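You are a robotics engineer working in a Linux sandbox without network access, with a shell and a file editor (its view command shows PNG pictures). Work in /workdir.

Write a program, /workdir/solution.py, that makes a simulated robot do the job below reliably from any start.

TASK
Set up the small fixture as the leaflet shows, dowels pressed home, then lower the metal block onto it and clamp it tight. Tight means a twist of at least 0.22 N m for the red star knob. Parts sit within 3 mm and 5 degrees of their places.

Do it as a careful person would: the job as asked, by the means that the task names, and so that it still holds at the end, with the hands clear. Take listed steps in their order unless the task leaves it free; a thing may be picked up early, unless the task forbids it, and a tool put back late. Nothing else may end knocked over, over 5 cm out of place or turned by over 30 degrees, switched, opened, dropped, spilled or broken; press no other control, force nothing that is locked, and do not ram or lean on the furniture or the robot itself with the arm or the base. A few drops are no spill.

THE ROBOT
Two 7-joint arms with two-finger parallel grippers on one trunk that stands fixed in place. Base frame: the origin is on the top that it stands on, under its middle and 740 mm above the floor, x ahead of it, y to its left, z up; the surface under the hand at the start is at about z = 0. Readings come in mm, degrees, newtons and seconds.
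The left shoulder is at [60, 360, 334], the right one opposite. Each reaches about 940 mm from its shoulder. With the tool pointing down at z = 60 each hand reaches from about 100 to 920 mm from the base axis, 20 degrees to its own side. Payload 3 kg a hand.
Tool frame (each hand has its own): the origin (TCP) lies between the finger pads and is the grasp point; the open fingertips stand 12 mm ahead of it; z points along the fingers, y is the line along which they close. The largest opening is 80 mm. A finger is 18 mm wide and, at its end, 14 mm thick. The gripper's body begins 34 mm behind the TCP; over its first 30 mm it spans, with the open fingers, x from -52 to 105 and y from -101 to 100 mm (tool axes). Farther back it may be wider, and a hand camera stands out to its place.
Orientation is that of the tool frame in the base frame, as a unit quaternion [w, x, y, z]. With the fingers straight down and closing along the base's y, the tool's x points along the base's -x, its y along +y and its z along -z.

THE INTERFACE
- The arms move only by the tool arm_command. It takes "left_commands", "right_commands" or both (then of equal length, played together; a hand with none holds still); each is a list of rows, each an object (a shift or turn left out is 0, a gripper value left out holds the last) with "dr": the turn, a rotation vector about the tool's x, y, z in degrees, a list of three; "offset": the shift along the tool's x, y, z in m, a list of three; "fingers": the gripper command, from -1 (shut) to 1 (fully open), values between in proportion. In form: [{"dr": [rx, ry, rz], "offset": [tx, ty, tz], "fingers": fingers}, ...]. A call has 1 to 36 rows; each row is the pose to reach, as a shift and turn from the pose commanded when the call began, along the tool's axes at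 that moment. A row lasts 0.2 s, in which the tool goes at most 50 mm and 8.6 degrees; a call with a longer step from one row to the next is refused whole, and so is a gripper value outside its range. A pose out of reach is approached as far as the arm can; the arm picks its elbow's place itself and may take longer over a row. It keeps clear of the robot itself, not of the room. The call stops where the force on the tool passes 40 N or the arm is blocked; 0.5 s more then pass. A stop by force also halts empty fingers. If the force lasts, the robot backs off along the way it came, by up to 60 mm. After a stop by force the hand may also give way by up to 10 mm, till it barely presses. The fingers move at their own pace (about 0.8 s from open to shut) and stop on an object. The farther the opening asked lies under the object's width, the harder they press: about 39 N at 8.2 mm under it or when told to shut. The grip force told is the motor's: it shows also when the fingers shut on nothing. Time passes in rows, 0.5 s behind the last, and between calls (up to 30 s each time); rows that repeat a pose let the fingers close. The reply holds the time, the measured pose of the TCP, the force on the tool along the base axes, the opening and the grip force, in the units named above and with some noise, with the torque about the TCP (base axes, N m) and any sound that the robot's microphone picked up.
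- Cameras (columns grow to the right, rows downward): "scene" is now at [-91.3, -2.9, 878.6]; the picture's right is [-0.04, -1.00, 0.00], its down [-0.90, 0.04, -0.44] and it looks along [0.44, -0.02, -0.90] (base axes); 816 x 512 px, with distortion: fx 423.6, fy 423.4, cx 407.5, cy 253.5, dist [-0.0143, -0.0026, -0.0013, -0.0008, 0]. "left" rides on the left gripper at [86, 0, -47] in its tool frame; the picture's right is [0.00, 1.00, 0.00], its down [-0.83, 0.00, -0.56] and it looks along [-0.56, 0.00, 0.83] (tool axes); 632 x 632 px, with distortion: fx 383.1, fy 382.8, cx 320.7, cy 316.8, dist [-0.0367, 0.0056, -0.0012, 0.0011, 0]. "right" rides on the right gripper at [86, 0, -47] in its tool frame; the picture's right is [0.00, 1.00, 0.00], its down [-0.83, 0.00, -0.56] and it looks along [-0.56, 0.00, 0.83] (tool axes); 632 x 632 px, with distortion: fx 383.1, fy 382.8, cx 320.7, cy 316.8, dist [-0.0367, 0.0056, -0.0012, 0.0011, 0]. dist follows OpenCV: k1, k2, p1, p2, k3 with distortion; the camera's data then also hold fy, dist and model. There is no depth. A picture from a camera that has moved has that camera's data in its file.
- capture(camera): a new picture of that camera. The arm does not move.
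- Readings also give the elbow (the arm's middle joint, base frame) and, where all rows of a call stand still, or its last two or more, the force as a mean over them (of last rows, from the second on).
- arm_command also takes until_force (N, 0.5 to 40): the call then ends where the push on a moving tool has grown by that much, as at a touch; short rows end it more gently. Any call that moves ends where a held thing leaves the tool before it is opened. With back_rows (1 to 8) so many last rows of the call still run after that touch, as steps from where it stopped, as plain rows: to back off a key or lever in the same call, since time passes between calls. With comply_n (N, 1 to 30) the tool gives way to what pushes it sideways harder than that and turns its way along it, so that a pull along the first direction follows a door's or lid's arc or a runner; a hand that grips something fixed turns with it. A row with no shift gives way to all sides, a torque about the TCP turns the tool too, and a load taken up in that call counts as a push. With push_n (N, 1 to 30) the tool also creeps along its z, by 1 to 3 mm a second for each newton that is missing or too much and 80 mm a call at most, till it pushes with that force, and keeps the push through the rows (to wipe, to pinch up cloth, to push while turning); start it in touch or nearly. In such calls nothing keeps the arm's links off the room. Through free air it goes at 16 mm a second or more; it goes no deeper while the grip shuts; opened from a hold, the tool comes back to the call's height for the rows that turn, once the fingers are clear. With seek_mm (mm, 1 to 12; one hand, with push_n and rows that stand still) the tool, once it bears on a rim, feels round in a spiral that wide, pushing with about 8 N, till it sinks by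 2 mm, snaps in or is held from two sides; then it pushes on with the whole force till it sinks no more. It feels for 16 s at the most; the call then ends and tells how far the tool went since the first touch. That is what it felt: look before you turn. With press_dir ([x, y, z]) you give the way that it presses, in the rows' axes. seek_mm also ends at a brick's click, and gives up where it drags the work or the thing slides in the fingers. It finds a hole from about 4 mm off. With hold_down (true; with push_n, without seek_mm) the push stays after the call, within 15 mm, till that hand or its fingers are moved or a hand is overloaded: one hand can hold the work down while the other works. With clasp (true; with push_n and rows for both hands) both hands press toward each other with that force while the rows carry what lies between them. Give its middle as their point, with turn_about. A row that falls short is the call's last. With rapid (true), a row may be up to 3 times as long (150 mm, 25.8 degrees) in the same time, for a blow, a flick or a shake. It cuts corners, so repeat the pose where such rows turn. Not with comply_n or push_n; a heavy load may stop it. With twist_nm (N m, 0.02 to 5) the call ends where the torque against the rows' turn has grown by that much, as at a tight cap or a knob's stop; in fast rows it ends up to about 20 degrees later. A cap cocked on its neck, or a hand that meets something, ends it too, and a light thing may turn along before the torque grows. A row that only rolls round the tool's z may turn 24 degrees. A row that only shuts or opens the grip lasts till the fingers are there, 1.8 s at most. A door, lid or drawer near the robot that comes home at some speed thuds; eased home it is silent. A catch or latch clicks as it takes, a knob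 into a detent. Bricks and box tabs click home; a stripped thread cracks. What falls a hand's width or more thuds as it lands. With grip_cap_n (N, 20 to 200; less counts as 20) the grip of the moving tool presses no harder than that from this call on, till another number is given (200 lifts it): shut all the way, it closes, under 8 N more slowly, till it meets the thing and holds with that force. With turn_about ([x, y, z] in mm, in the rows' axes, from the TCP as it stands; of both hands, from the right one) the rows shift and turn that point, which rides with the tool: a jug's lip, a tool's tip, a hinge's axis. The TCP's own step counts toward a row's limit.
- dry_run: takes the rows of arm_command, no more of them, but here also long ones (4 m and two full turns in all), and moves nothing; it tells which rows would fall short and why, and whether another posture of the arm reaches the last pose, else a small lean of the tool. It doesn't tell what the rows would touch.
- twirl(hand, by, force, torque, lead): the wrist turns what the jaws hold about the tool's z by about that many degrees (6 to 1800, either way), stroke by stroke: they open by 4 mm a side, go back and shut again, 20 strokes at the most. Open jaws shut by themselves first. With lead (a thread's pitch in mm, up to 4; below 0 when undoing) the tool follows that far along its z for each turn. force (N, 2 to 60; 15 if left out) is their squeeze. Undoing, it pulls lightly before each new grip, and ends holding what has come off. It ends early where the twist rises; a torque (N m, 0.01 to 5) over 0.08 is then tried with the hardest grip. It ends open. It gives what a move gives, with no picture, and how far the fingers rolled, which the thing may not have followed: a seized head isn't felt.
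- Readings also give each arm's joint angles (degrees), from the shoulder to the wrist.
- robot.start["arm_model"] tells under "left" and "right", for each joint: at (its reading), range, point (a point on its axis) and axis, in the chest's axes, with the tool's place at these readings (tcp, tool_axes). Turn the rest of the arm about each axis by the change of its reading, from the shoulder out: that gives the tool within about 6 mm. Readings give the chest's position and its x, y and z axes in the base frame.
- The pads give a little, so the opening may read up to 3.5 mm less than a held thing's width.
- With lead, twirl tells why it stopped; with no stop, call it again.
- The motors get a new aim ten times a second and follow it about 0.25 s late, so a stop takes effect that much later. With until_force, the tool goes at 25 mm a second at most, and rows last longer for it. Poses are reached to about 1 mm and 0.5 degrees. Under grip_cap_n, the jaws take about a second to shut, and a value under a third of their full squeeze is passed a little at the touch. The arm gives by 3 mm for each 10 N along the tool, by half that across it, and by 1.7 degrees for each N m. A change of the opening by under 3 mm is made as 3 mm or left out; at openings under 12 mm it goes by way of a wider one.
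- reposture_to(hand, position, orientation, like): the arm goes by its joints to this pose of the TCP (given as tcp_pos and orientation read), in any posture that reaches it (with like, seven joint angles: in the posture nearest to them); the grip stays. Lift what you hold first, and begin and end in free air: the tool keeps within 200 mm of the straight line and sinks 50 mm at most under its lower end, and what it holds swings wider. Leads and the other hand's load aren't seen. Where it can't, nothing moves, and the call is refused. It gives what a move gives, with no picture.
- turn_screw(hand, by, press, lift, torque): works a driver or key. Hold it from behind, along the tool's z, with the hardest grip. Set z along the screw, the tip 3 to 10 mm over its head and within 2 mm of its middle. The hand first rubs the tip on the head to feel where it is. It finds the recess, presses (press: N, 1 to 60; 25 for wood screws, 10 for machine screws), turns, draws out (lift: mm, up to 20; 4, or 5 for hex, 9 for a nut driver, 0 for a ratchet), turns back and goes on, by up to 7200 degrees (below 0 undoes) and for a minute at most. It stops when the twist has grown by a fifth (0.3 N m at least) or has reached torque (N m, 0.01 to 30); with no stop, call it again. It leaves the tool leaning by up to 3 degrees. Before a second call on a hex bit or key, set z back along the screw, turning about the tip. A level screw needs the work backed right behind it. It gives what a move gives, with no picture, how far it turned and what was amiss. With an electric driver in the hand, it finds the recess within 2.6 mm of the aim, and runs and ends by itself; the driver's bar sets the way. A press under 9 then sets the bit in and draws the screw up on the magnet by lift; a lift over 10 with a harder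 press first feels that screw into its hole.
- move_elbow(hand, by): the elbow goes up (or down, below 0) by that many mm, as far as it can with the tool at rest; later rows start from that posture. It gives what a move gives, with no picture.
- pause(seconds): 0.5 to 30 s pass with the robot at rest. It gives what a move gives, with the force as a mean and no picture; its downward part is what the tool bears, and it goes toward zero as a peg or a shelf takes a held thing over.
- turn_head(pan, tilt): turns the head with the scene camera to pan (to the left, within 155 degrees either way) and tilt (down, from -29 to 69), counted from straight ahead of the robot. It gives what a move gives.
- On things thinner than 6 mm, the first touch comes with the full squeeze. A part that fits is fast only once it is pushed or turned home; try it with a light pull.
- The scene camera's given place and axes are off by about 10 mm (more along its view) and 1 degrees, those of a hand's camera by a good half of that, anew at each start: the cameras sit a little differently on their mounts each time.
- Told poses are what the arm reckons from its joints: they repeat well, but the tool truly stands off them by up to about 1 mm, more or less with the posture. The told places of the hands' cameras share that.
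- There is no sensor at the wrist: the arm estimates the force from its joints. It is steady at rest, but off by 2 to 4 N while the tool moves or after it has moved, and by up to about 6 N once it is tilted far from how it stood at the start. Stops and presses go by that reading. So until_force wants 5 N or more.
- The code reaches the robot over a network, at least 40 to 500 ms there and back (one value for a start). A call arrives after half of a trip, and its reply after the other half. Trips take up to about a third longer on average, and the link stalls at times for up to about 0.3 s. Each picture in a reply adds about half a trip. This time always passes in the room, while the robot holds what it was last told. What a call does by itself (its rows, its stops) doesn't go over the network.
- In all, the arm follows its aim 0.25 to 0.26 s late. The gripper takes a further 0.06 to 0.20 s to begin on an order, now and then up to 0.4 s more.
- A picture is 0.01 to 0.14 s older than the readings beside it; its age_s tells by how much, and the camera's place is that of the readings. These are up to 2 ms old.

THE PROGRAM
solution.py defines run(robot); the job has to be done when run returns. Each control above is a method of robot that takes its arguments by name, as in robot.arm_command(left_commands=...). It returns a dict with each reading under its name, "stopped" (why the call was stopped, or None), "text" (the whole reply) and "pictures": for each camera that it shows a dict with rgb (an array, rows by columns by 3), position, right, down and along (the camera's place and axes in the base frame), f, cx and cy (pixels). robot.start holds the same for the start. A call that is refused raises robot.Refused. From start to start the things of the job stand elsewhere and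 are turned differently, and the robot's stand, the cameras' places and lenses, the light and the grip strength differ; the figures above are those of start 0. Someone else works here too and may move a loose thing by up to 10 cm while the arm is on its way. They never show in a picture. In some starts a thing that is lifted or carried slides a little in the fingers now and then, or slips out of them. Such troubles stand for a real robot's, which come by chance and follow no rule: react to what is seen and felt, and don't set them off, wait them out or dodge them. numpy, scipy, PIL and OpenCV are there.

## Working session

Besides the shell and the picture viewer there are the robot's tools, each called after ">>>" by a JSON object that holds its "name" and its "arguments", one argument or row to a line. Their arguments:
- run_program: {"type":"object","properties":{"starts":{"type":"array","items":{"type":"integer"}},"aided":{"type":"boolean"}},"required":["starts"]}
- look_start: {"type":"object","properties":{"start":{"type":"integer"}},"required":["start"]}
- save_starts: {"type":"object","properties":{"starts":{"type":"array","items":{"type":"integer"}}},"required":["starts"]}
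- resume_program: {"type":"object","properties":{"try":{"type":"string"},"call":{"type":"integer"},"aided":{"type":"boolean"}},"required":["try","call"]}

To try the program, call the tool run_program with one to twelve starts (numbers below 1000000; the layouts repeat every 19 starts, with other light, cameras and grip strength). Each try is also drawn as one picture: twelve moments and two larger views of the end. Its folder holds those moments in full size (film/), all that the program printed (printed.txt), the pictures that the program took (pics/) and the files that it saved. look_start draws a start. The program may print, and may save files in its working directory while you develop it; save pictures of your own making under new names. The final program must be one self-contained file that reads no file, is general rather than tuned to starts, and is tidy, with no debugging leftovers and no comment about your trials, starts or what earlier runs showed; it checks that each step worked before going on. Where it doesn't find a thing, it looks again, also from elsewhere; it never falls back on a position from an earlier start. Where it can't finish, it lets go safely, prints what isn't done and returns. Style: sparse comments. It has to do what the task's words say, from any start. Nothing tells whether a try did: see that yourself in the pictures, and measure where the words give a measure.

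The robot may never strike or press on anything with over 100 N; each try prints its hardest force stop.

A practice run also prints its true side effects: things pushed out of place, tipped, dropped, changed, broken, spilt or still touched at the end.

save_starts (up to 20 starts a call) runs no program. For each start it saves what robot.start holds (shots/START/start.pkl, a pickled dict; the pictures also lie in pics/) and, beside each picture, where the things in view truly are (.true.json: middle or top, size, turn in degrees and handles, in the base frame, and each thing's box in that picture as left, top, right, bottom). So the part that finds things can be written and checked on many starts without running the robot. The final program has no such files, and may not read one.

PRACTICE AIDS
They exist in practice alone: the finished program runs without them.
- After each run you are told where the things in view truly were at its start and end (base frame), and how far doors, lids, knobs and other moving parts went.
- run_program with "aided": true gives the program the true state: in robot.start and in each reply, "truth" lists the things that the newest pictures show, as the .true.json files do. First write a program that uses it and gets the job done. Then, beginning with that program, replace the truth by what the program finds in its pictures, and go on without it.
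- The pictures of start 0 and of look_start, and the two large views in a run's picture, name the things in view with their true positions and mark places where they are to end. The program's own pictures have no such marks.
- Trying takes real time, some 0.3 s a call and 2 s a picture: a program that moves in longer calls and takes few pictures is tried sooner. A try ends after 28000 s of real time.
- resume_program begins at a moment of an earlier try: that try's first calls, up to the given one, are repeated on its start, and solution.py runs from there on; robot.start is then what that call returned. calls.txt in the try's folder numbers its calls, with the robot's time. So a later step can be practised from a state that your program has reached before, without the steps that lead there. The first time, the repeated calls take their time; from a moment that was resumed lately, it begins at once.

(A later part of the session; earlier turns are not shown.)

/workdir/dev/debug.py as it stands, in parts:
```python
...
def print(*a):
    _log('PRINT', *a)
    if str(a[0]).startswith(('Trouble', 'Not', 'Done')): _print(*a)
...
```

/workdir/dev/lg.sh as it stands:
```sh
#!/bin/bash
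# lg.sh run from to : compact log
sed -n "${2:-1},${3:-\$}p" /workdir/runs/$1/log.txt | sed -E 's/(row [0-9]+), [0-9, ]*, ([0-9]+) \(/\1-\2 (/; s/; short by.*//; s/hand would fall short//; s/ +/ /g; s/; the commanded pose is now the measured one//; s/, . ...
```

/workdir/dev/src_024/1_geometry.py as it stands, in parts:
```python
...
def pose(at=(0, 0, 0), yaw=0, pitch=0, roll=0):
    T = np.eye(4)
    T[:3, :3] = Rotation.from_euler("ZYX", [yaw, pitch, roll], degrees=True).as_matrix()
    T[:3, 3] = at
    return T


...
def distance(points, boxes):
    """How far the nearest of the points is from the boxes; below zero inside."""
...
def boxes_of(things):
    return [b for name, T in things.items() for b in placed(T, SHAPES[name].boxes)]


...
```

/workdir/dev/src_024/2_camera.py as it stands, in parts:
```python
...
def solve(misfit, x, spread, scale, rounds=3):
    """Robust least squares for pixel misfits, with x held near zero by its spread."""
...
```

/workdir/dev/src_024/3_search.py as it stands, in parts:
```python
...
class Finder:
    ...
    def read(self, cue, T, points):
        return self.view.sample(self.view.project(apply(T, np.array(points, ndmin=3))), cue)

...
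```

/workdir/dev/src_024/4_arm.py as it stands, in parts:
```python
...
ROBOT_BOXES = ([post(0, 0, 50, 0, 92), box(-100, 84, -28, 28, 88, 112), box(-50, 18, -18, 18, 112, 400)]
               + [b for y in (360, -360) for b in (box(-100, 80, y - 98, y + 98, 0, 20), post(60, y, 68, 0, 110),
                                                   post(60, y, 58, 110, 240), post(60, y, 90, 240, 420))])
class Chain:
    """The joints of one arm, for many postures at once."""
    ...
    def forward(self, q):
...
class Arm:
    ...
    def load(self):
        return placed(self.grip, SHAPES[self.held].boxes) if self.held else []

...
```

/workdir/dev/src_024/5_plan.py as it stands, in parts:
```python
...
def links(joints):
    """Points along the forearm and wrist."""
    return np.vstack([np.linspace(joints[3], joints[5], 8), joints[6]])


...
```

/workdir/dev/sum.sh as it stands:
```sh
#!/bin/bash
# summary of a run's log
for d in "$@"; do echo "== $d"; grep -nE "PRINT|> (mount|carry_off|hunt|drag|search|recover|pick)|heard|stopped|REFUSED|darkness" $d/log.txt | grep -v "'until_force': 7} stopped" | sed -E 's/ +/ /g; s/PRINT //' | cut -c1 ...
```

```bash
cd /workdir && W=150 dev/sum.sh runs/024_start2 | head -120
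```

```text
== runs/024_start2
33: > mount plate
44: > pick left plate <[245.1 259.1 9. ] y131.6>
59: #67 t120 arm_co l [315.8 74.1 202.8] f [-1.3 -1.9 -0.7] o 22.1 q [ 9 10 43 129 -12 84 -2] stopped in row 21 (left hand): the held thing left the t
60: Trouble: the left arm was stopped on its way: stopped in row 21 (left hand): the held thing left the tool; the commanded pose is now the measured 
61: > recover plate
65: > mount plate
72: > hunt plate [242.2 91. 10. ] list
80: best False <[244.1 94.9 16.4] y69.4> [ -2. -7.8 -99.7] q 0.78
83: > carry_off plate takewhile
84: > pick right plate <[244.1 94.9 16.4] y69.4>
101: watch 0.81
102: #103 t195 arm_co r [ 282.5 -399.4 80.5] f [ 1. 1.1 -2.3] o 55.9 q [ -5 18 -1 146 -5 76 -181] {'until_force': 8} stopped in row 15 (right hand): T
113: > hunt plate [ 279.5 -400.7 80.5] list
122: best False <[ 278.6 -401.8 79.7] y-100.9> [ -0.2 100. 1. ] q 0.82
125: > carry_off plate takewhile
127: > carry_off plate _tee
128: > pick right plate <[ 278.6 -401.8 79.7] y-100.9>
145: watch 0.65
146: #140 t267 arm_co r [ 280.1 -397.9 79.1] f [ 0.4 1.2 -2.9] o 55.9 q [-47 10 38 157 -12 61 4] {'until_force': 8} stopped in row 15 (right hand): TO
157: > hunt plate [ 280.1 -399.7 79.3] list
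166: best False <[ 277. -399.3 79.9] y-102.6> [ -0.2 100. 0.9] q 0.78
169: > carry_off plate takewhile
171: > carry_off plate _tee
172: > pick right plate <[ 277. -399.3 79.9] y-102.6>
189: watch 0.76
190: #177 t335 arm_co r [ 282. -397.6 79.6] f [ 1.2 0.5 -3.4] o 55.9 q [-26 7 19 157 -8 59 0] {'until_force': 8} stopped in row 16 (right hand): TOUCH
200: > hunt plate [ 279.8 -399.9 79.1] list
209: best False <[ 280.8 -398.9 79.7] y-110.0> [ -0.3 100. 0.8] q 0.81
212: > carry_off plate takewhile
214: > carry_off plate _tee
215: > pick right plate <[ 280.8 -398.9 79.7] y-110.0>
232: watch 0.68
233: #213 t402 arm_co r [ 280.6 -398. 79.4] f [ 2. 1.2 -2.5] o 56.1 q [-27 8 19 157 -8 61 1] {'until_force': 8} stopped in row 16 (right hand): TOUCH
243: > hunt plate [ 280.1 -399.7 79.4] list
252: best False <[ 277.1 -400.1 79.6] y-111.0> [ -0.3 100. 0.8] q 0.80
255: > carry_off plate takewhile
257: > carry_off plate _tee
258: > pick right plate <[ 277.1 -400.1 79.6] y-111.0>
275: watch 0.72
276: #249 t467 arm_co r [ 281.9 -398. 79.3] f [ 0.9 0.4 -3.3] o 55.9 q [-27 7 20 157 -8 59 0] {'until_force': 8} stopped in row 15 (right hand): TOUCH
286: > hunt plate [ 279.7 -400.4 79.1] list
295: best False <[ 280.9 -399.1 79.6] y-112.1> [ -0.3 100. 0.7] q 0.79
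298: > carry_off plate takewhile
300: > carry_off plate _tee
301: > pick right plate <[ 280.9 -399.1 79.6] y-112.1>
318: watch 0.63
319: #285 t533 arm_co r [ 282.4 -398.9 79.1] f [ 1.1 -0.5 -2.9] o 55.9 q [-27 8 20 157 -9 60 1] {'until_force': 8} stopped in row 16 (right hand): TOU
324: Trouble: the plate cannot be set right
325: > recover plate
329: > mount plate
336: > hunt plate [ 279.9 -399.9 80.1] list
345: best False <[ 279.8 -400.7 79.7] y-106.3> [ -0.3 100. 0.9] q 0.82
348: > carry_off plate takewhile
350: > carry_off plate _tee
351: > pick right plate <[ 279.8 -400.7 79.7] y-106.3>
368: watch 0.74
369: #324 t603 arm_co r [ 281.7 -397.2 79.3] f [ 1.2 2. -4.4] o 55.9 q [-27 7 20 157 -8 59 0] {'until_force': 8} stopped in row 15 (right hand): TOUCH
379: > hunt plate [ 279.3 -399.4 79.6] list
388: best False <[ 279.9 -398.6 79.7] y-110.9> [ -0.2 100. 0.6] q 0.81
391: > carry_off plate takewhile
393: > carry_off plate _tee
394: > pick right plate <[ 279.9 -398.6 79.7] y-110.9>
411: watch 0.64
412: #360 t669 arm_co r [ 280.6 -398.6 79.5] f [ 0.9 1.6 -1.9] o 55.9 q [-27 8 19 157 -8 61 1] {'until_force': 8} stopped in row 15 (right hand): TOUC
422: > hunt plate [ 279.3 -400.4 79.1] list
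431: best False <[ 276.5 -400.4 79.6] y-101.8> [ -0.2 100. 0.8] q 0.80
434: > carry_off plate takewhile
436: > carry_off plate _tee
437: > pick right plate <[ 276.5 -400.4 79.6] y-101.8>
454: watch 0.7
455: #396 t735 arm_co r [ 281.8 -397.9 79.6] f [ 0.9 0.7 -2.9] o 55.9 q [-27 7 19 157 -8 59 0] {'until_force': 8} stopped in row 15 (right hand): TOUC
465: > hunt plate [ 279.9 -400. 79.8] list
474: best False <[ 281.3 -398.4 79.9] y-102.9> [ -0.2 100. 0.8] q 0.79
477: > carry_off plate takewhile
479: > carry_off plate _tee
480: > pick right plate <[ 281.3 -398.4 79.9] y-102.9>
497: watch 0.67
498: #432 t801 arm_co r [ 280.6 -398.8 79.5] f [ 0.5 0. -3. ] o 56.1 q [-27 8 19 157 -9 61 1] {'until_force': 8} stopped in row 15 (right hand): TOUCH
508: > hunt plate [ 279.9 -400. 79.7] list
517: best False <[ 277.2 -401.3 79.6] y-108.8> [ -0.3 100. 0.9] q 0.82
520: > carry_off plate takewhile
522: > carry_off plate _tee
523: > pick right plate <[ 277.2 -401.3 79.6] y-108.8>
540: watch 0.55
541: #468 t867 arm_co r [ 281. -399. 79.9] f [ 1. 1.4 -2.4] o 55.9 q [-26 8 19 156 -8 61 1] {'until_force': 8} stopped in row 14 (right hand): TOUCH
551: > hunt plate [ 280.5 -400.8 80.4] list
560: best False <[ 277.2 -400. 79.6] y-112.6> [ -0.3 100. 0.7] q 0.78
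563: > carry_off plate takewhile
565: > carry_off plate _tee
566: > pick right plate <[ 277.2 -400. 79.6] y-112.6>
583: watch 0.61
584: #504 t932 arm_co r [ 280.3 -398.8 99.2] f [ 0.9 0. -2.8] o 55.9 q [-36 4 28 158 -7 64 -1] {'until_force': 8} stopped in row 6 (right hand): TOUCH
589: Trouble: the plate cannot be set right
590: > recover plate
594: > mount plate
601: > hunt plate [ 281.3 -402.5 97.7] list
610: best False <[ 276.9 -400.1 80.1] y-110.0> [ -0.2 100. 0.5] q 0.74
613: > carry_off plate takewhile
615: > carry_off plate _tee
616: > pick right plate <[ 276.9 -400.1 80.1] y-110.0>
633: watch 0.7
634: #543 t1002 arm_co r [ 281.2 -398.8 79.8] f [ 2. 2. -3.1] o 55.9 q [-38 9 30 157 -10 61 2] {'until_force': 8} stopped in row 15 (right hand): TOUC
644: > hunt plate [ 280.4 -399.8 77.3] list
653: best False <[ 278.6 -400.2 79.6] y-105.6> [ -0.3 100. 1. ] q 0.81
656: > carry_off plate takewhile
658: > carry_off plate _tee
659: > pick right plate <[ 278.6 -400.2 79.6] y-105.6>
676: watch 0.59
677: #579 t1067 arm_co r [ 282.3 -397.2 78.8] f [ 1.3 0.5 -2.5] o 55.9 q [-47 9 38 158 -12 59 3] {'until_force': 8} stopped in row 15 (right hand): TO
688: > hunt plate [ 280.8 -399.9 77.8] list
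697: best False <[ 281.8 -398.4 79.7] y-110.3> [ -0.3 100. 0.7] q 0.79
700: > carry_off plate takewhile
702: > carry_off plate _tee
703: > pick right plate <[ 281.8 -398.4 79.7] y-110.3>
720: watch 0.64
721: #616 t1134 arm_co r [ 281.9 -397.8 80.3] f [ 0.4 1. -2.7] o 55.9 q [-25 7 18 158 -8 59 0] {'until_force': 8} stopped in row 15 (right hand): TOUC
731: > hunt plate [ 279.4 -400. 78.4] list
740: best False <[ 280.8 -399.3 79.6] y-121.1> [ -0.4 100. 0.6] q 0.83
743: > carry_off plate takewhile
```

```bash
cd /workdir && python3 - <<'E'
import pickle,glob
st=pickle.load(open(sorted(glob.glob('runs/024_start15/state_thin*'))[0],'rb'))
for s in ('left','right'): print(st['start']['arm_model'][s])
E
n=$(grep -n "Trouble" runs/024_start15/log.txt | head -1 | cut -d: -f1); W=200 dev/lg.sh 024_start15 $((n-80)) $((n-45)); echo; n=$(grep -n "Trouble" runs/024_start17/log.txt | head -1 | cut -d: -f1); W=160 dev/lg.sh 024_start17 $((n-70)) $((n-15))
```

```text
{'at': [5.0, -18.51, 5.43, 127.09, 1.81, 71.33, 9.58], 'range': [[-164.0, 164.0], [-99.0, 99.0], [-164.0, 164.0], [6.0, 174.0], [-164.0, 164.0], [-33.0, 179.0], [-209.0, 119.0]], 'point': [[60.0, 360.0, 0.0], [60.0, 360.0, 0.0], [-40.0, 368.7, 299.7], [36.9, 354.2, 325.8], [421.3, 286.7, 281.1], [421.3, 286.7, 281.1], [508.1, 272.1, 174.2]], 'axis': [[0.0, 0.0, -1.0], [0.0872, 0.9962, 0.0], [0.3163, -0.0277, -0.9482], [0.1761, 0.9839, 0.03], [-0.9343, 0.1575, 0.3197], [0.1663, 0.9861, 0.0], [-0.0004, 0.0, 1.0]], 'slides': [False, False, False, False, False, False, False], 'tcp': [508.1, 272.1, 74.2], 'tool_axes': [[-1.0, -0.0002, -0.0004], [-0.0002, 1.0, 0.0], [0.0004, 0.0, -1.0]]}
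{'at': [21.19, -3.38, 5.6, 121.25, 0.39, 62.08, 26.58], 'range': [[-164.0, 164.0], [-99.0, 99.0], [-164.0, 164.0], [6.0, 174.0], [-164.0, 164.0], [-33.0, 179.0], [-209.0, 119.0]], 'point': [[60.0, -360.0, 0.0], [60.0, -360.0, 0.0], [42.6, -366.7, 315.5], [116.1, -329.6, 320.3], [453.9, -159.8, 213.7], [453.9, -159.8, 213.7], [532.6, -120.4, 106.7]], 'axis': [[0.0, 0.0, 1.0], [-0.3615, 0.9324, 0.0], [-0.055, -0.0213, 0.9983], [-0.4506, 0.8927, -0.0058], [0.7903, 0.3959, -0.4676], [-0.4478, 0.8941, 0.0002], [0.0005, 0.0005, -1.0]], 'slides': [False, False, False, False, False, False, False], 'tcp': [532.6, -120.3, 6.7], 'tool_axes': [[-1.0, -0.0005, -0.0005], [-0.0005, 1.0, 0.0005], [0.0005, 0.0005, -1.0]]}
pic 015 left #75 ([325.0, 50.0, 59.0], -90.0, 0)
PRINT check plate [-0.6 0. 0.3] 0.4 0.95
> mount thin
> bring thin
> inspect thin
#77 t131 l [432.7 575.1 387. ] f [-0.3 -0.6 0.6] o 66.0 q [-33 -21 4 132 0 72 -38] 
#78 t133 l [429.3 617.9 400.5] f [-0.2 -1. 1.3] o 66.0 q [-36 -19 1 129 0 70 -36] 
pic 016 scene #79 ([396.0, 384.0, 6.0], 58.0, 90)
= []
#81 t135 l [429.3 617.8 400.5] f [-0.1 -1.1 1.5] o 79.9 q [-36 -19 1 129 0 70 -36] 
#83 t140 l [433. 384.2 130.7] f [-0.1 1.8 0.4] o 79.9 q [-22 9 18 140 -5 62 1] 
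pic 017 left #84 ([396.0, 384.0, 6.0], 58.0, 90)
<[396.4 384.9 6. ] y58.4>
> pick left thin <[396.4 384.9 6. ] y58.4>
#87 t142 l [433.1 384.3 130.8] f [0. 1.8 0.4] o 28.6 q [-22 9 18 140 -5 62 1] 
#89 t146 l [401.3 392.7 66.4] f [-0.6 0.8 1.8] o 28.6 q [-32 14 17 148 26 48 20] 
pic 018 left #90 ([396.0, 384.0, 6.0], 58.0, 90)
fit thin [ 0.2 0.5 -0. ] [ 1.4 0. -0. ] q 0.46 at [396.7 385.3 6. ]
#91 t148 l [401.7 393.1 38.7] f [-0.2 -2.5 1.4] o 28.6 q [-31 20 16 147 25 44 20] {'until_force': 10} 
#92 t150 l [401.7 393.4 21.3] f [ 0.6 -1.5 1.1] o 28.6 q [-31 23 16 146 25 42 19] {'until_force': 10} 
#93 t151 l [401.7 393. 16.5] f [ 0.3 -3.2 2. ] o 28.6 q [-31 24 16 146 25 41 18] {'until_force': 10} 
pic 019 left #94 ([396.0, 384.0, 6.0], 58.0, 90)
fit thin [0.1 0.1 0.1] [-1.5 -0. 0. ] q 0.63 at [396.8 385.4 6. ]
#95 t152 l [401.7 393. 16.5] f [ 0.3 -3.1 2. ] o 10.3 q [-31 24 16 146 25 41 18] 
#96 t154 l [402.2 393.1 41.4] f [-0.4 -1.2 0. ] o 10.3 q [-31 19 16 147 25 45 19] 
grip [ 1.5 0. 13.9] [-81.9 0. -57.4]
= (left, <[ 0. 33. 74.5] y-105.0>)
> lower left <[ 0. 33. 74.5] y-105.0>
#98 t160 l [350.6 126.7 121.8] f [-0.8 -0.7 0.6] o 10.1 q [-24 23 29 163 -70 -33 -10] 
#99 t162 l [327. 92.7 115.8] f [ 1.2 -0.7 1.8] o 10.1 q [ -32 44 37 143 -118 -31 14] 
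> watch left
pic 020 left #100 ([324.0, 83.0, 105.0], 76.0, 179)
PRINT watch 0.86
fit fixture+plate [-0.2 0.5 0.2] [ 0.2 0.3 -0.5] q 0.91 at [324.8 50.6 0.3]
= <[324.8 50.6 0.3] y0.0>

> mount thin
> bring thin
> inspect thin
#77 t134 r [ 432.8 -573.9 388.9] f [3.1 1.2 0.3] o 66.1 q [-32 -22 2 132 -1 71 -37] 
#78 t136 r [ 429.2 -618.2 399.6] f [2. 1.6 0.4] o 66.1 q [-34 -20 -1 129 -1 70 -34] 
pic 016 scene #79 ([495.0, 132.0, 6.0], 82.0, 90)
= ['strap']
#81 t139 r [ 429.2 -618.2 399.6] f [2. 1.7 0.5] o 79.9 q [-34 -20 -1 129 -1 70 -34] 
#83 t147 r [ 452.5 -141.6 238.7] f [1.7 0.3 0.3] o 79.9 q [ 3 -12 31 147 -20 40 -88] 
#84 t152 r [466.4 115.3 130.6] f [ 1.7 -0.5 -0.1] o 79.9 q [ 14 31 33 120 -84 21 -93] 
pic 017 right #85 ([495.0, 132.0, 6.0], 82.0, 90)
<[493.3 131.8 6. ] y74.2>
#87 t160 r [ 491.3 -360.1 316. ] f [-0.1 1. 0.4] o 79.9 q [-14 -18 17 139 -5 62 -70] 
#88 t165 r [ 428.5 -617.5 401.1] f [ 1.1 -0.2 1.3] o 79.9 q [-34 -20 0 129 0 70 -35] 
> pick left thin <[493.3 131.8 6. ] y74.2>
#91 t168 l [428.7 617.9 400.4] f [ 0.9 0.4 -0.3] o 28.3 q [-41 -20 5 129 2 70 -36] 
#93 t175 l [496.2 141.4 65.6] f [ 2.1 -0.4 0.3] o 28.3 q [-20 30 36 134 52 36 39] 
pic 018 left #94 ([495.0, 132.0, 6.0], 82.0, 90)
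fit thin [ 2.4 0.5 -0. ] [ 2.1 -0. 0. ] q 0.69 at [495.7 132.2 6. ]
#95 t177 l [498.6 141.7 38.4] f [1.6 0.2 0.9] o 28.3 q [-18 35 34 132 50 35 38] {'until_force': 10} 
#96 t179 l [499. 141.5 21.2] f [1.3 0.1 0.4] o 28.3 q [-18 38 33 130 50 34 37] {'until_force': 10} 
#97 t180 l [499. 141.7 17.2] f [ 1.6 -0.3 0.7] o 28.3 q [-18 38 33 130 49 34 36] {'until_force': 10} 
pic 019 left #98 ([495.0, 132.0, 6.0], 82.0, 90)
fit thin [0. 0.2 0.1] [-0.5 0. -0. ] q 0.84 at [495.7 132.4 6. ]
#99 t182 l [499.1 141.8 17.3] f [ 1.6 -0.5 0.8] o 10.1 q [-18 38 33 130 49 34 36] 
#100 t184 l [498.2 142.2 41.6] f [ 2.3 -0.7 -0.7] o 10.1 q [-18 34 34 132 50 36 38] 
grip [-0.9 0. 15.2] [-70.5 0. -70.9]
= (left, <[ 0. 33. 74.5] y-105.0>)
> lower left <[ 0. 33. 74.5] y-105.0>
#102 t190 l [362.5 23. 120.5] f [ 3.1 1.3 -1. ] o 10.1 q [ 4 14 29 156 -44 -14 6] 
#103 t193 l [329.9 -6.6 117.9] f [ 2.9 -0.8 -0.4] o 10.1 q [ -10 38 36 135 -110 -25 27] 
> watch left
pic 020 left #104 ([326.0, -17.0, 108.0], 76.0, 179)
PRINT watch 0.88
fit fixture+plate [ 1.7 -0.6 0.5] [-0.1 -0.3 0.7] q 0.73 at [327.1 -50.7 0.4]
= <[327.1 -50.7 0.4] y-0.1>
grip [-1.2 0.9 14.6] [-69.8 -0.1 -71.6]
#105 t195 l [328.6 -6.6 104. ] f [ 1.7 -0.4 0.4] o 10.1 q [ -12 41 37 136 -108 -22 22] {'until_force': 12} 
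#106 t196 l [329.2 -7.2 98.5] f [ 1.9 -0.4 -0.1] o 10.1 q [ -12 42 37 136 -108 -22 21] {'until_force': 12} 
#107 t198 l [328.4 -6.1 94. ] f [2.9 0.5 0. ] o 10.1 q [ -13 43 38 136 -108 -20 20] {'until_force': 12} 
#108 t200 l [328.9 -6.6 87.5] f [3.1 0.6 0.8] o 10.1 q [ -14 45 38 136 -107 -19 18] {'until_force': 8} stopped in row 8 (left hand): TOUCH
PRINT short 3.0
= <[ 0. 33. 77.5] y-105.0>
> let_go left
#109 t201 l [328.9 -6.5 87.5] f [3.2 0.2 0.9] o 20.2 q [ -14 45 38 136 -107 -19 18] 
#110 t203 l [328.4 -6.6 132.9] f [ 3.2 -0.6 -1.2] o 20.2 q [ -8 34 35 136 -110 -27 29] 
> confirm left thin <[ 0. 33. 77.5] y-105.0>
pic 021 left #111 ([325.0, -17.0, 77.0], 76.0, 179)
PRINT check thin [-0.3 0.6 0.2] 0.5 0.8
> press thin
dry_run: left : row 3-14 (row 3: joint 5, 6 at its end (1 is at the shoulder)
#113 t205 move_e l [328.7 -6.5 132.8] f [ 2.5 0.3 -0.5] o 20.2 q [ -4 32 30 137 -106 -29 26] {'by': 400} left hand out of reach, approached as far as the arm ca
dry_run: left : row 11-25 (row 11: joint 5, 6 at its end (1 is at the shoulder)
dry_run: left : row 15-31 (row 15: joint 5, 6 at its end (1 is at the shoulder)
dry_run: left : row 13-29 (row 13: joint 5, 6 at its end (1 is at the shoulder)
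```

```bash
cd /workdir && W=130 dev/sum.sh runs/024_start13 runs/024_start14 runs/024_start18 | grep -v "watch\|short"
```

```text
== runs/024_start13
35: > mount plate
49: > pick right plate <[160.5 114. 9.3] y154.1>
84: check plate [ 0.2 -0.4 -0.7] 0.3 0.94
85: > mount thin
97: > pick right thin <[359.3 198.3 6. ] y-21.3>
123: #113 t228 arm_co r [224.5 -56. 87.6] f [0.8 1.2 0.7] o 10.4 q [ 75 41 -2 112 -16 105 -9] {'until_force': 8} stopped in row 5 
135: #119 t239 arm_co r [225.1 -56.7 83. ] f [-0.2 0.5 -2.4] o 10.4 q [ 72 31 -1 123 -16 89 -9] {'until_force': 8} stopped in row 
143: check thin [ 0.2 -0.1 -7.4] 0.2 0.57
152: check thin [-0.4 0.7 -0.9] 0.1 0.7
166: #148 t294 arm_co l [225.2 -67.2 94.8] f [ 0.5 2.6 17.9] o 0.0 q [ 8 23 55 143 -42 29 -142] heard: snap
171: > mount thick
192: > carry_off thick generator
194: > drag thick
198: #178 t391 arm_co l [366.5 -58.7 29.9] f [2.4 0.6 1.9] o 0.0 q [ 17 37 33 123 -17 38 51] {'until_force': 6} stopped in row 16 
199: #179 t395 arm_co l [371.1 -23.6 29.6] f [ 0.5 -1. 0.5] o 0.0 q [ 13 35 33 128 -16 36 48] {'push_n': 8, 'press_dir': [-0.25881
214: > carry_off thick generator
215: > pick right thick <[384.7 -37.6 8. ] y20.2>
227: #209 t454 arm_co r [384.5 -38.4 38.1] f [ 0.1 -1.5 -0.5] o 0.0 q [ 11 26 27 142 -37 19 70] stopped in row 6 (right hand): the
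228: Trouble: the thick was not lifted
229: > recover thick
233: > mount thick
241: > hunt thick [414.2 1.2 8. ] list
259: best False <[410.3 3.2 8. ] y172.0> [-100. 0. -0.] q 0.44
260: best True <[411.8 5. 10.7] y155.5> [-91.2 -2.3 41. ] q 0.43
262: > hunt thick [385.1 -46. 10. ] list
271: best False <[384.7 -37.6 8. ] y20.2> [-100. 0. -0.] q 0.00
272: best True None False q 0.00
288: > pick left thick <[410.4 2.9 8. ] y172.0>
308: Trouble: the left arm finds no way
309: > recover thick
316: #289 t615 arm_co l [404. 2.5 16.6] f [-0.3 1. 0.9] o 14.8 q [-97 -36 149 143 -2 -9 54] {'until_force': 8} stopped in row 16 (
321: > mount thick
329: > hunt thick [410.9 1.9 8.9] list
346: best False <[409. -2.5 8. ] y172.3> [-100. 0. -0.] q 0.47
347: best True <[412.6 -2.8 10.7] y-3.9> [-89.3 2.1 44.9] q 0.45
349: > hunt thick [324.4 509. 10. ] list
358: best False None False q 0.00
359: best True None False q 0.00
375: > carry_off thick generator
377: > drag thick
381: #352 t784 arm_co r [400.8 -0.3 27.7] f [ 0. -1.3 -0.6] o 0.0 q [ 15 31 26 134 -38 21 80] {'until_force': 6} stopped in row 16
398: > pick left thick <[378.7 16.1 8. ] y174.9>
428: #393 t881 arm_co l [ 226.9 -141.6 83.1] f [ 0.8 -0.6 1.9] o 14.8 q [ 51 80 47 49 -34 136 16] {'until_force': 8} stopped in ro
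436: check thick [-0. -0.6 -1.7] 0.2 0.53
458: #420 t934 arm_co l [ 224.6 -133.2 94. ] f [-0.4 -2.2 18.4] o 0.0 q [ 30 26 39 132 -32 31 -26] heard: snap
462: > mount block
474: > carry_off block generator
475: > pick right block <[ 450. -390.6 28.7] y1.4>
489: #451 t986 arm_co r [ 423.3 -395.7 71.1] f [ 0.2 0. -0.8] o 1.4 q [ 5 7 -9 162 6 12 -22] stopped in row 15 (right hand): the h
490: Trouble: the right arm was stopped on its way: stopped in row 15 (right hand): the held thing left the tool; the commanded po
491: > recover block
495: > mount block
503: > hunt block [ 450. -390.6 28.7] list
512: best False <[ 422.5 -387.6 29. ] y-68.6> [ -0. -0.1 100. ] q 0.73
524: > pick right block <[ 422.2 -387.7 28.8] y-68.7>
557: check block [-0.2 0.4 0.5] 0.1 0.9
558: > mount strap
571: > pick left strap <[ 287.4 -302.9 6. ] y99.7>
597: #532 t1138 arm_co l [ 279.4 -100.1 139.6] f [ 1. 0.1 -0.1] o 23.8 q [ -5 33 68 132 -46 44 -84] {'until_force': 10} stopped in
605: check strap [ 0.3 -0.7 0.1] 0.4 0.9
606: > mount knob
620: > search knob
627: > carry_off knob generator
631: > pick right knob <[ 180.4 -390.3 11.5] y-27.0>
668: > pick left knob <[439. 243. 11.5] y-90.2>
694: #611 t1293 arm_co l [ 288.2 -100.4 173.8] f [ 1.1 -0.3 1. ] o 38.5 q [ 5 16 58 134 -23 40 -100] {'until_force': 10} stopped i
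706: #617 t1302 arm_co l [ 285.9 -100.6 172.7] f [ 0.4 -0.9 0.9] o 38.5 q [ 5 16 59 134 -22 39 -101] {'until_force': 10} stopped i
708: #618 t1305 arm_co l [284.5 -99.9 161.2] f [ 0.9 -1.4 0.5] o 38.5 q [ 6 17 57 134 -24 38 -99] {'push_n': 8, 'seek_mm': 4, 'pre
709: #619 t1306 arm_co l [284.5 -99.9 161.2] f [ 1. -0.9 0.7] o 38.5 q [ 6 17 57 134 -24 38 -99] {'until_force': 10} stopped in ro
717: check knob [-0.6 -0.3 -0.4] 0.1 1.0
722: check knob [-0.8 -0.3 2.9] 0.0 1.0
727: #632 t1491 twirl l [286.5 -99.9 157.8] f [ 0.9 -0.4 -0.5] o 57.6 q [ 10 17 53 134 -24 39 -111] {'by': 720, 'force': 20, 'torq
751: twists [24. 23. 25.] [ 9. 16. 15. 20. 4. -2. -6. -1. 25. -5. 13. 20. 28. 17. 40. 40. 35. 56. 61.]
757: check knob [-0.9 -0.1 0.1] 0.0 1.0
761: Done: the block is clamped.
== runs/024_start14
33: > mount plate
46: > pick right plate <[173.6 215.8 9. ] y-118.9>
80: check plate [-0.1 0.1 0.7] 0.1 0.98
81: > mount thin
96: > carry_off thin generator
98: > drag thin
102: #99 t224 arm_co r [443.6 61. 26.9] f [ 1.1 -1.5 2.7] o 0.0 q [ 22 41 32 119 -88 51 -42] {'until_force': 6} stopped in row 15 
118: > carry_off thin generator
119: > pick right thin <[441.5 83.2 6. ] y164.7>
136: #134 t303 arm_co r [279.5 200.2 16.2] f [ 1.4 -1.1 1. ] o 10.8 q [ 35 45 30 118 13 17 90] {'until_force': 8} stopped in row 1
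150: > pick left thin <[278.2 202. 6. ] y-43.9>
175: #163 t354 arm_co l [327.8 -7.4 88.5] f [-2.3 -0.5 3.7] o 10.3 q [-37 64 53 148 -70 -4 -35] {'until_force': 8} stopped in row 
183: check thin [-0.6 -1.7 -0.6] 0.6 0.69
198: #182 t386 arm_co l [325.9 -16.8 95.1] f [-0.3 2.7 19.2] o 0.0 q [ -4 23 53 143 -40 29 -156] heard: snap
203: > mount thick
222: > pick right thick <[237.8 66.1 8. ] y-176.4>
228: Trouble: the thick is no longer where it was
229: > recover thick
233: > mount thick
241: > hunt thick [220.6 160.4 8. ] list
256: best False <[212.6 157.6 8. ] y-128.3> [-100. 0. 0.] q 0.57
257: best True <[214.4 156.2 9.6] y-120.4> [-99.3 -3.8 11.5] q 0.56
273: > pick right thick <[214.3 158.3 8. ] y58.3>
299: #269 t571 arm_co r [316.7 -81.1 84.2] f [ 2.2 -1.8 2.5] o 14.7 q [ 74 18 -2 152 -89 66 -11] {'until_force': 8} stopped in row
307: check thick [ 0.1 0. -2.6] 0.2 0.64
327: #294 t620 arm_co l [324.9 -82.4 94.5] f [ 1.6 0.7 17.7] o 0.0 q [ 24 23 33 133 -26 29 -42] heard: snap
332: > mount block
347: > pick left block <[ 382.1 -244. 28.8] y-144.2>
373: #331 t705 arm_co l [324.3 -73.4 114.6] f [ 2.2 2.3 -4.2] o 55.9 q [ 40 21 21 126 -20 50 -16] {'until_force': 13} stopped in r
381: check block [-0.2 0.1 0.3] 0.3 0.87
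382: > mount strap
396: > pick left strap <[198. -56.2 6. ] y-129.0>
411: #359 t750 arm_co l [202.4 -56.8 120.6] f [-0.4 1. -0.2] o 0.0 q [ 28 16 47 138 -36 51 -23] stopped in row 4 (left hand): the 
412: Trouble: the left arm was stopped on its way: stopped in row 4 (left hand): the held thing left the tool; the commanded pose 
413: > recover strap
417: > mount strap
425: > hunt strap [198. -56.2 6. ] list
435: best False <[199.3 -56.4 6.1] y-130.3> [-0.1 4.3 99.9] q 0.93
449: > pick left strap <[199.6 -54.5 6. ] y-130.9>
482: check strap [ 0.6 -0.3 -0.6] 0.3 1.0
483: > mount knob
495: > carry_off knob generator
499: > pick left knob <[ 188.7 -286.6 11.5] y78.1>
507: #439 t914 arm_co l [ 187.9 -287.5 38. ] f [0.2 0.1 1.2] o 54.5 q [ 35 57 35 105 -93 2 -140] {'until_force': 10} the left fore
508: Trouble: the fingers met something beside the knob
509: > recover knob
513: > mount knob
522: > hunt knob [ 188.7 -286.6 11.5] list
529: best False <[ 191. -288.8 11.5] y5.3> [ 2.4 -0.9 100. ] q 0.92
544: > carry_off knob generator
557: > pick right knob <[ 188.6 -286.5 11.5] y42.1>
586: > pick right knob <[ 520.8 -401.3 11.5] y96.3>
612: #528 t1085 arm_co r [385.8 -49.9 161.8] f [ 3.2 -1.7 -1.2] o 38.4 q [-30 3 72 146 -4 33 46] {'until_force': 10} stopped in ro
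620: check knob [-0.5 -0.3 -0.1] 0.2 1.0
627: check knob [-0.1 -0.2 3.6] 0.0 0.87
632: #544 t1276 twirl l [386.7 -50.1 155.2] f [ 2.4 2.5 -0.1] o 58.4 q [ -3 21 54 131 -26 40 -121] {'by': 720, 'force': 20, 'torqu
642: twists [-6. -6. -6.] [30. 28. 33. 55. 50.]
648: check knob [-0.1 0.2 -0.2] 0.2 1.0
653: Done: the block is clamped.
== runs/024_start18
33: > mount plate
45: > pick right plate <[253. 244. 9.1] y-133.5>
79: check plate [-0.1 0.1 0.2] 0.2 0.93
80: > mount thin
96: > carry_off thin generator
97: > pick right thin <[188.3 65.5 6. ] y-2.1>
114: #113 t216 arm_co r [159.7 79.8 13.7] f [ 0.9 -1.2 0.4] o 10.7 q [ 8 52 58 136 -80 43 -109] {'until_force': 8} stopped in row 
132: > pick right thin <[157.6 81.4 6. ] y57.8>
167: check thin [-0.6 0. -3.9] 0.2 0.55
182: #167 t314 arm_co r [327.2 82.2 94.6] f [-0.4 -1.8 17. ] o 0.0 q [ 83 21 -23 134 16 28 -72] heard: snap
187: > mount thick
202: > carry_off thick generator
203: > pick right thick <[375.7 188.3 8. ] y-155.0>
215: #201 t375 arm_co r [377.3 188.2 39. ] f [ 0.1 -0.8 -1.3] o 0.0 q [ 33 45 28 106 -33 37 -127] stopped in row 5 (right hand): t
216: Trouble: the thick was not lifted
217: > recover thick
221: > mount thick
229: > hunt thick [371.6 216.7 8. ] list
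242: best False <[370.8 213.5 8. ] y25.2> [-100. -0. 0.] q 0.52
243: best True <[372. 214. 8.3] y-163.2> [-92.1 -14. 36.3] q 0.55
256: > pick left thick <[365.6 215.2 8. ] y21.3>
282: #256 t492 arm_co l [327.3 9.3 87.9] f [ 0.4 -2.1 -0.2] o 14.4 q [ 35 40 26 106 -25 95 -179] {'until_force': 8} stopped in row
290: check thick [ 0.6 -0. 0.7] 0.8 0.77
308: #279 t539 arm_co r [326.2 16.4 95.6] f [ 2.9 -1.2 17.3] o 0.0 q [ 27 14 25 145 -15 23 -175] heard: snap
312: > mount block
325: > pick right block <[ 285.2 -315.1 29.2] y-48.2>
350: #311 t598 arm_co r [325.8 59.1 128.2] f [ 1.4 -0.9 -6.7] o 55.9 q [ 21 42 50 106 -41 92 0] {'until_force': 13} stopped in row
362: #317 t607 arm_co r [325.1 55.2 127.9] f [ 1.9 -1.1 -6.1] o 55.9 q [ 21 41 49 107 -40 92 0] {'until_force': 13} stopped in row
364: #318 t614 arm_co r [325.5 49.3 114.2] f [ 0.5 -2.6 -6.6] o 55.9 q [ 20 41 48 109 -41 89 0] {'push_n': 8, 'seek_mm': 4, 'press
365: #319 t616 arm_co r [325.3 48.8 113.9] f [ 2. -0.3 -7. ] o 55.9 q [ 20 41 48 109 -41 88 0] {'until_force': 13} stopped in row 
373: check block [-0.3 -0. 0.4] 0.5 0.93
374: > mount strap
388: > pick left strap <[ 338.2 -166.9 6. ] y-57.4>
414: #354 t690 arm_co l [379.1 50.3 139.8] f [ 1. -0.1 -1.5] o 23.6 q [ 12 4 32 148 -6 29 -131] {'until_force': 10} stopped in row
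422: check strap [ 0.4 -0.1 -0.1] 0.4 0.96
423: > mount knob
436: > pick left knob <[ 256.5 -102.1 11.5] y-170.5>
462: #387 t750 arm_co l [386.1 50. 161.6] f [ 1.2 0.2 -0.7] o 38.4 q [ 43 1 1 147 0 32 -136] {'until_force': 10} stopped in row 13
470: check knob [-0.6 -0.3 -0.8] 0.1 1.0
479: check knob [-0.4 -0.1 3.8] 0.2 0.87
484: #405 t954 twirl r [387.3 49.8 153.6] f [-0.1 -0.6 -1.3] o 58.3 q [ 35 12 16 133 -6 35 67] {'by': 720, 'force': 20, 'torque': 
502: twists [-13. -13. -12.] [15. 6. 21. 20. 16. 34. 50. 16. 26. 15. 41. 51. 50.]
508: check knob [-0.5 0. 1.7] 0.5 0.9
513: Done: the block is clamped.
```

```bash
cd /workdir && W=200 dev/lg.sh 024_start13 274 316; echo; W=260 dev/lg.sh 024_start14 499 508
```

```text
= <[410.3 3.2 8. ] y172.0>
> bring thick
> inspect thick
#256 t556 l [427.9 618.5 399.7] f [ 0.2 -0.7 0.2] o 79.9 q [-34 -19 -1 129 0 70 -35] 
#257 t557 l [428.9 617.7 399.9] f [ 0.1 -0.6 0.1] o 79.9 q [-34 -20 -1 129 -1 70 -34] 
pic 038 scene #258 ([411.0, 6.0, 8.0], -100.0, 90)
= ['knob']
#261 t567 r [382.4 -5.5 154.8] f [ 1. -2.1 -0.2] o 79.9 q [ 10 11 45 138 -53 49 -48] 
#262 t569 r [379.4 20.2 133.1] f [ 0.3 -0.7 -0.7] o 79.9 q [ 13 18 43 135 -61 49 -47] 
pic 039 right #263 ([411.0, 6.0, 8.0], -100.0, 90)
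<[410.4 2.9 8. ] y172.0>
#265 t577 r [ 425. -591.4 399.9] f [ 0.1 -2. -0.7] o 79.9 q [-33 -22 0 131 0 72 -38] 
#266 t579 r [ 428.7 -618.4 399.9] f [-0.8 -1.5 -1.5] o 79.9 q [-34 -20 -1 129 0 70 -35] 
> pick left thick <[410.4 2.9 8. ] y172.0>
#269 t582 l [428.8 617.8 399.8] f [ 0.6 -0.5 0.1] o 31.7 q [-34 -20 -1 129 -1 70 -35] 
#271 t590 l [403.1 4. 86.1] f [-0.6 0.1 -0.3] o 31.7 q [-88 -24 138 147 -5 -1 53] 
#272 t592 l [402.9 3.6 65.9] f [-0.1 0.9 -0.3] o 31.7 q [-91 -28 142 147 -5 -4 53] 
pic 040 left #273 ([411.0, 6.0, 8.0], -100.0, 90)
fit thick [1.6 2.7 0.2] [1.6 0. 0. ] q 0.67 at [411.9 5.6 8.2]
#274 t594 l [404.3 7.7 38.2] f [-0.6 -0.2 -0.3] o 31.7 q [-96 -32 147 146 -5 -8 53] {'until_force': 10} 
#275 t596 l [404.4 6.4 21.2] f [ 0.2 -0.2 -0.2] o 31.7 q [-98 -35 149 144 -5 -10 53] {'until_force': 10} 
#276 t597 l [404.3 6.4 16.7] f [0.7 0.4 0. ] o 31.7 q [-99 -36 150 144 -5 -11 54] {'until_force': 10} 
pic 041 left #277 ([411.0, 6.0, 8.0], -100.0, 90)
fit thick [-0.6 0.1 1. ] [-0.2 0. 0. ] q 0.83 at [411.3 5.7 9.1]
#278 t599 l [404.2 6.4 16.6] f [1.2 0.5 0.1] o 14.8 q [-98 -36 149 144 -5 -11 54] 
#279 t600 l [404.2 6.8 41.1] f [ 0.9 0. -0.2] o 14.8 q [-95 -32 146 146 -5 -9 53] 
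grip [-3.9 0. 10.8] [ 92.4 -0. -38.2]
= (left, <[ 0. -33. 74.5] y105.0>)
> lower left <[ 0. -33. 74.5] y105.0>
dry_run: left : row 12-14 (row 12: the arm would meet the other arm
dry_run: left : row 19, 20 (row 19: the arm would meet the other arm
dry_run: left : row 24 (row 24: the arm would meet the other arm
dry_run: left : row 34-36 (row 34: the arm would meet the other arm
PRINT Trouble: the left arm finds no way
> recover thick
#284 t605 pause r [ 428.8 -618.4 399.9] f [-0.8 -1.6 -1.4] o 79.9 q [-34 -20 -1 129 0 70 -35] {'seconds': 0.5} 
#285 t607 l [404.7 7.2 71.6] f [ 0.7 0.3 -0.7] o 14.8 q [-90 -27 141 148 -5 -5 51] 
> put_down left <[402.7 4. 16.4] y-8.0>
#287 t610 l [401.9 3.9 40.7] f [ 0.2 -0.7 -0.1] o 14.8 q [-94 -32 146 145 -2 -7 53] 
pic 042 left #288 ([408.0, 3.0, 32.0], -96.0, 90)
PRINT watch 0.71
#289 t615 l [404. 2.5 16.6] f [-0.3 1. 0.9] o 14.8 q [-97 -36 149 143 -2 -9 54] {'until_force': 8} stopped in row 16 (left hand): TOUCH

> pick left knob <[ 188.7 -286.6 11.5] y78.1>
#432 t893 l [428.4 618.5 399.2] f [0.3 3.8 3.1] o 54.5 q [-27 -20 -8 129 -2 70 -33] 
#434 t902 l [388.4 82. 238.6] f [0.8 0.6 2.7] o 54.5 q [ 18 -15 27 150 -17 41 -88] 
#435 t910 l [ 190.2 -286.5 76.2] f [0.8 0.1 2. ] o 54.5 q [ 31 53 40 110 -85 4 -147] 
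#436 t911 l [ 188.7 -286.4 67.1] f [-0.9 1.4 2.8] o 54.5 q [ 32 54 39 109 -86 4 -146] 
pic 063 left #437 ([189.0, -286.0, 12.0], 168.0, 0)
fit knob [-0.1 1. 0. ] [ 0. -0. -0.] q 1.00 at [ 188.6 -285.5 11.5]
#438 t913 l [ 188.3 -286.2 39.4] f [-1.1 -0.6 1.5] o 54.5 q [ 35 57 35 105 -92 2 -140] {'until_force': 10} 
#439 t914 l [ 187.9 -287.5 38. ] f [0.2 0.1 1.2] o 54.5 q [ 35 57 35 105 -93 2 -140] {'until_force': 10} the left forearm leant on something, up to 20 N | stopped in row 3 (left hand): the arm was blocked (forearm on something outside)
PRINT Trouble: the fingers met something beside the knob
```

```bash
cd /workdir && W=200 dev/lg.sh 024_start2 83 146
```

```text
> carry_off plate takewhile
> pick right plate <[244.1 94.9 16.4] y69.4>
#89 t168 r [321.6 119.9 221.8] f [ 0.5 -0.5 -0.6] o 72.0 q [ 10 13 52 126 -14 47 -129] 
#91 t172 r [244.1 94.8 68.1] f [0.2 0.7 0. ] o 72.0 q [ 43 28 33 130 -69 55 -29] 
pic 018 right #92 ([246.0, 97.0, 16.0], -21.0, 175)
fit plate [0.8 0.9 0. ] [-0. 0. 0.1] q 0.85 at [244.9 95.8 16.4]
#93 t174 r [245.3 96.1 39.9] f [-1.2 1.8 -0.8] o 72.0 q [ 45 33 31 128 -72 55 -26] {'until_force': 10} 
#94 t176 r [244.4 95.6 23.8] f [ 0.4 0.9 -0.4] o 72.0 q [ 46 35 30 127 -74 55 -24] {'until_force': 10} 
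#95 t177 r [244.6 95.9 17.8] f [ 0.1 0.7 -1. ] o 72.0 q [ 46 36 30 127 -75 55 -24] {'until_force': 10} 
pic 019 right #96 ([246.0, 97.0, 16.0], -21.0, 175)
fit plate [0.1 0.1 0. ] [ 0. -0. -0.] q 0.80 at [245. 95.9 16.4]
#97 t180 r [244.5 96.2 18.1] f [-0.5 0.6 -1.4] o 55.9 q [ 46 36 30 127 -74 55 -24] 
#98 t181 r [245. 95.6 42.9] f [ 0.4 2.4 -6.9] o 55.9 q [ 44 32 31 128 -71 55 -27] 
grip [-0.6 0. 1.7] [-51.1 0. 86. ]
> put_down right <[ 282. -400. 79.] y180.0>
#100 t190 r [ 283. -399.8 102.3] f [-0.1 0.9 -3.5] o 55.9 q [ -5 14 -1 147 -5 78 -182] 
#101 t191 r [ 282.5 -399.5 104.1] f [ 0.6 1.7 -3.5] o 55.9 q [ -5 14 -1 147 -5 78 -182] 
pic 020 right #102 ([281.0, -400.0, 103.0], -66.0, 90)
PRINT watch 0.81
#103 t195 r [ 282.5 -399.4 80.5] f [ 1. 1.1 -2.3] o 55.9 q [ -5 18 -1 146 -5 76 -181] {'until_force': 8} stopped in row 15 (right hand): TOUCH
> let_go right
#104 t197 r [ 282.4 -399.4 80.5] f [0.5 1.4 1.4] o 66.0 q [ -5 18 -1 146 -5 76 -182] 
#105 t199 r [ 282.5 -398.8 125.3] f [0.3 1.3 0.1] o 66.0 q [ -5 11 0 147 -5 82 -182] 
= True
> locate plate
#107 t206 r [ 405.1 -578.5 366.3] f [ 1.5 1.4 -1.9] o 66.0 q [-37 -28 0 143 12 62 -76] 
#108 t208 r [ 429.5 -617.9 399.5] f [0.9 0.5 0.2] o 66.0 q [-46 -20 10 129 3 70 -38] 
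pic 021 scene #109 ([280.0, -401.0, 79.0], 180.0, 90)
= ['plate']
> hunt plate [ 279.5 -400.7 80.5] list
#111 t211 r [ 429.5 -617.9 399.5] f [0.9 0.4 0.1] o 80.0 q [-46 -20 10 129 3 70 -38] 
#113 t215 r [ 307.5 -409.9 306.2] f [ 0.4 -0.7 0.7] o 80.0 q [-40 -35 24 151 12 92 -6] 
pic 022 right #114 ([280.0, -401.0, 79.0], 180.0, 90)
#117 t222 r [ 381.5 -437.7 279.3] f [ 0.6 0.8 -0.7] o 80.0 q [ -6 -34 -8 159 -3 58 -138] 
#118 t225 r [ 396.3 -443.4 269.8] f [ 0.4 -0.1 0.3] o 80.0 q [ 2 -25 -16 151 -6 65 -169] 
pic 023 right #119 ([280.0, -401.0, 79.0], 180.0, 90)
#122 t229 r [ 396.1 -358. 269.5] f [ 0.7 0.9 -1.2] o 80.0 q [ 12 -26 -10 153 -9 65 -192] 
pic 024 right #123 ([280.0, -401.0, 79.0], 180.0, 90)
PRINT best False <[ 278.6 -401.8 79.7] y-100.9> [ -0.2 100. 1. ] q 0.82
= (<[ 278.6 -401.8 79.7] y-100.9>, 0.8211586901763224)
= <[ 278.6 -401.8 79.7] y-100.9>
> carry_off plate takewhile
= False
> carry_off plate _tee
> pick right plate <[ 278.6 -401.8 79.7] y-100.9>
#126 t240 r [ 396.1 -357.9 269.5] f [ 0.7 0.8 -1.4] o 72.0 q [ 12 -26 -10 153 -9 65 -192] 
#128 t246 r [ 379.2 -397.8 197.9] f [-0.2 1.1 0. ] o 72.0 q [-33 -19 38 157 -13 58 -43] 
#129 t250 r [ 280.3 -402. 129.4] f [-0.3 0.6 0.8] o 72.0 q [-44 -2 38 157 -4 69 -5] 
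pic 025 right #130 ([280.0, -401.0, 79.0], 180.0, 90)
fit plate [ 0.9 0. -0.5] [ 0.1 -0.4 0. ] q 0.68 at [ 279.5 -401.8 79.2]
#131 t252 r [ 281.6 -402.1 101.8] f [1.1 1. 1.1] o 72.0 q [-44 4 36 157 -8 64 -1] {'until_force': 10} 
#132 t254 r [ 281.7 -401.8 84. ] f [0.2 1.9 0.9] o 72.0 q [-44 9 35 156 -11 62 2] {'until_force': 10} 
#133 t255 r [ 281.8 -401.9 79. ] f [ 1.1 0.8 -0.6] o 72.0 q [-44 10 35 156 -12 61 3] {'until_force': 10} 
pic 026 right #134 ([280.0, -401.0, 79.0], 180.0, 90)
fit plate [ 0.1 -0.3 -0. ] [ 0. -0.3 -0. ] q 0.35 at [ 279.7 -402. 79.2]
#135 t258 r [ 281.8 -401.8 79. ] f [ 1.2 0.7 -0.5] o 55.9 q [-44 10 35 156 -12 61 3] 
#136 t260 r [ 281.6 -402.2 104.1] f [-0.3 1.5 -4.4] o 55.9 q [-44 4 36 157 -8 65 -1] 
grip [1.8 0. 1.4] [71.7 0. 69.7]
> put_down right <[ 282. -400. 79.] y-0.0>
#138 t262 r [ 281.9 -400.1 104. ] f [ 0.8 0. -3.5] o 55.9 q [-43 4 36 157 -8 65 -1] 
pic 027 right #139 ([281.0, -400.0, 104.0], 41.0, 90)
PRINT watch 0.65
#140 t267 r [ 280.1 -397.9 79.1] f [ 0.4 1.2 -2.9] o 55.9 q [-47 10 38 157 -12 61 4] {'until_force': 8} stopped in row 15 (right hand): TOUCH
```

```bash
cd /workdir && cat dev/t27.py | head -30; cat > dev/t28.py <<'E'
import pickle,glob,re,sys
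import numpy as np
src=''.join(open(f).read()+'\n' for f in sorted(glob.glob('src/[1-9]_*.py')))
exec(src)
np.set_printoptions(suppress=True,precision=1,linewidth=200)
st=pickle.load(open(sorted(glob.glob('runs/024_start14/state_knob*'))[0],'rb'))
ch=Chain(st['start']['arm_model']['left'],np.array(st['start']['chest position']))
q=np.array([[35,57,35,105,-93,2,-140.]])
tip,R,pts,_=ch.forward(q)
T=pose(tip[0]);T[:3,:3]=R[0]
qq,play,p2=ch.solve([T]); print(qq,play); print(pts[0]); print(p2[0])
things={**st['things'],**{n:st['things']['fixture']@s for n,s in st['members'].items()}}
for n,P in things.items(): print(n,P[:3,3],distance(links(pts[0]),boxes_of({n:P})),distance(links(p2[0]),boxes_of({n:P})))
print(distance(links(pts[0]),ROBOT_BOXES))
E
python3 dev/t28.py
```

```text
# re-run the hunts of a run offline: t27.py run name first_pic ...
from ov import *
import os,time
def rehunt(run,name,n0):
    L=[]
    for n in range(n0,n0+3):
        f=glob.glob(f'/workdir/runs/{run}/{n:03d}_*hunt.pkl')
        if f: L.append(load(run,n))
    d0=L[0][0]; F=d0['things']['fixture']; half=SHAPES[name].half
    spot=d0['things'][name][:3,3]-(0,0,half.max()-10)
    views=[]
    for d,v in L: v.pose=F@inv(d['fixture'])@v.pose; views.append(v)
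    things={k:T for k,T in d0['things'].items() if k!=name}; things.update({k:F@T for k,T in d0['members'].items()})
    t0=time.time(); T,q=Hunt(views,name,spot,things).find([F@raised(SEATS[name],3)] if norm((F@SEATS[name])[:2,3]-spot[:2])<60 else [])
    from t21 import NAMES
    t=[(t['centre'],t['yaw'],t['tilt']) for d,_ in L for t in d['truth'] or [] if NAMES.get(t['name'])==name][:1]
    print(run,name,n0,spot.round(),t,'->',None if T is None else (T[:3,3],T[2,:3],lies_right(name,T)),'q %.2f %.0fs'%(q,time.time()-t0),flush=True)
    ims=[]
    for d,v in L:
        c=spot if T is None else T[:3,3]
        im=draw(d,v,[] if T is None else [(alone(whole(name)),T,(255,255,0))],c,(norm(half)+25)*383/norm(v.eye-c),200)
        cv2.putText(im,f'{run[9:]} {n0} {q:.2f}',(5,14),0,0.45,(0,255,255)); ims.append(im)
    return ims
if __name__=='__main__':
    ims=[]
    for a in sys.argv[1:]:
        run,name,n=a.split(':'); ims+=rehunt(run,name,int(n))
    save(ims,9,os.environ.get('OUT','/workdir/dev/a.png'))
[[  51.1   48.5   20.1  115.2  -37.1  -11.7 -183.1]] [21.3]
[[  59.8  360.1  333.9]
 [  59.8  360.1  333.9]
 [ 276.9  208.   506.1]
 [ 279.9  148.1  449.3]
 [ 280.7 -127.   169.2]
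 [ 280.7 -127.   169.2]
 [ 200.9 -229.   119.6]]
[[  59.8  360.1  333.9]
 [  59.8  360.1  333.9]
 [ 208.5  175.9  543.3]
 [ 218.7  118.1  485.2]
 [ 224.   -97.5  157.1]
 [ 224.   -97.5  157.1]
 [ 200.9 -229.   119.6]]
fixture [324.9 -50.8  -0.3] 111.74159037290376 127.08281844450057
leaflet [486.2 -54.3   0. ] 254.25032736438527 296.06078267742055
holder [417.  172.8   7.9] 304.46253437415123 308.9972706443501
knob [ 183.4 -286.    11.5] 103.81783631648497 103.81727123156111
plate [324.9 -50.7  58.7] 102.67856040285038 115.28970945515104
thin [324.9 -17.7  67.7] 140.67589301823617 141.87707347196758
thick [325.  -83.7  67.8] 101.02761062124272 119.76075714192108
block [324.9 -50.7  96.7] 52.36746869486871 79.40162752975237
strap [379.9 -50.6 131.7] 87.54801982976356 114.14417798060947
96.84641713874906
```

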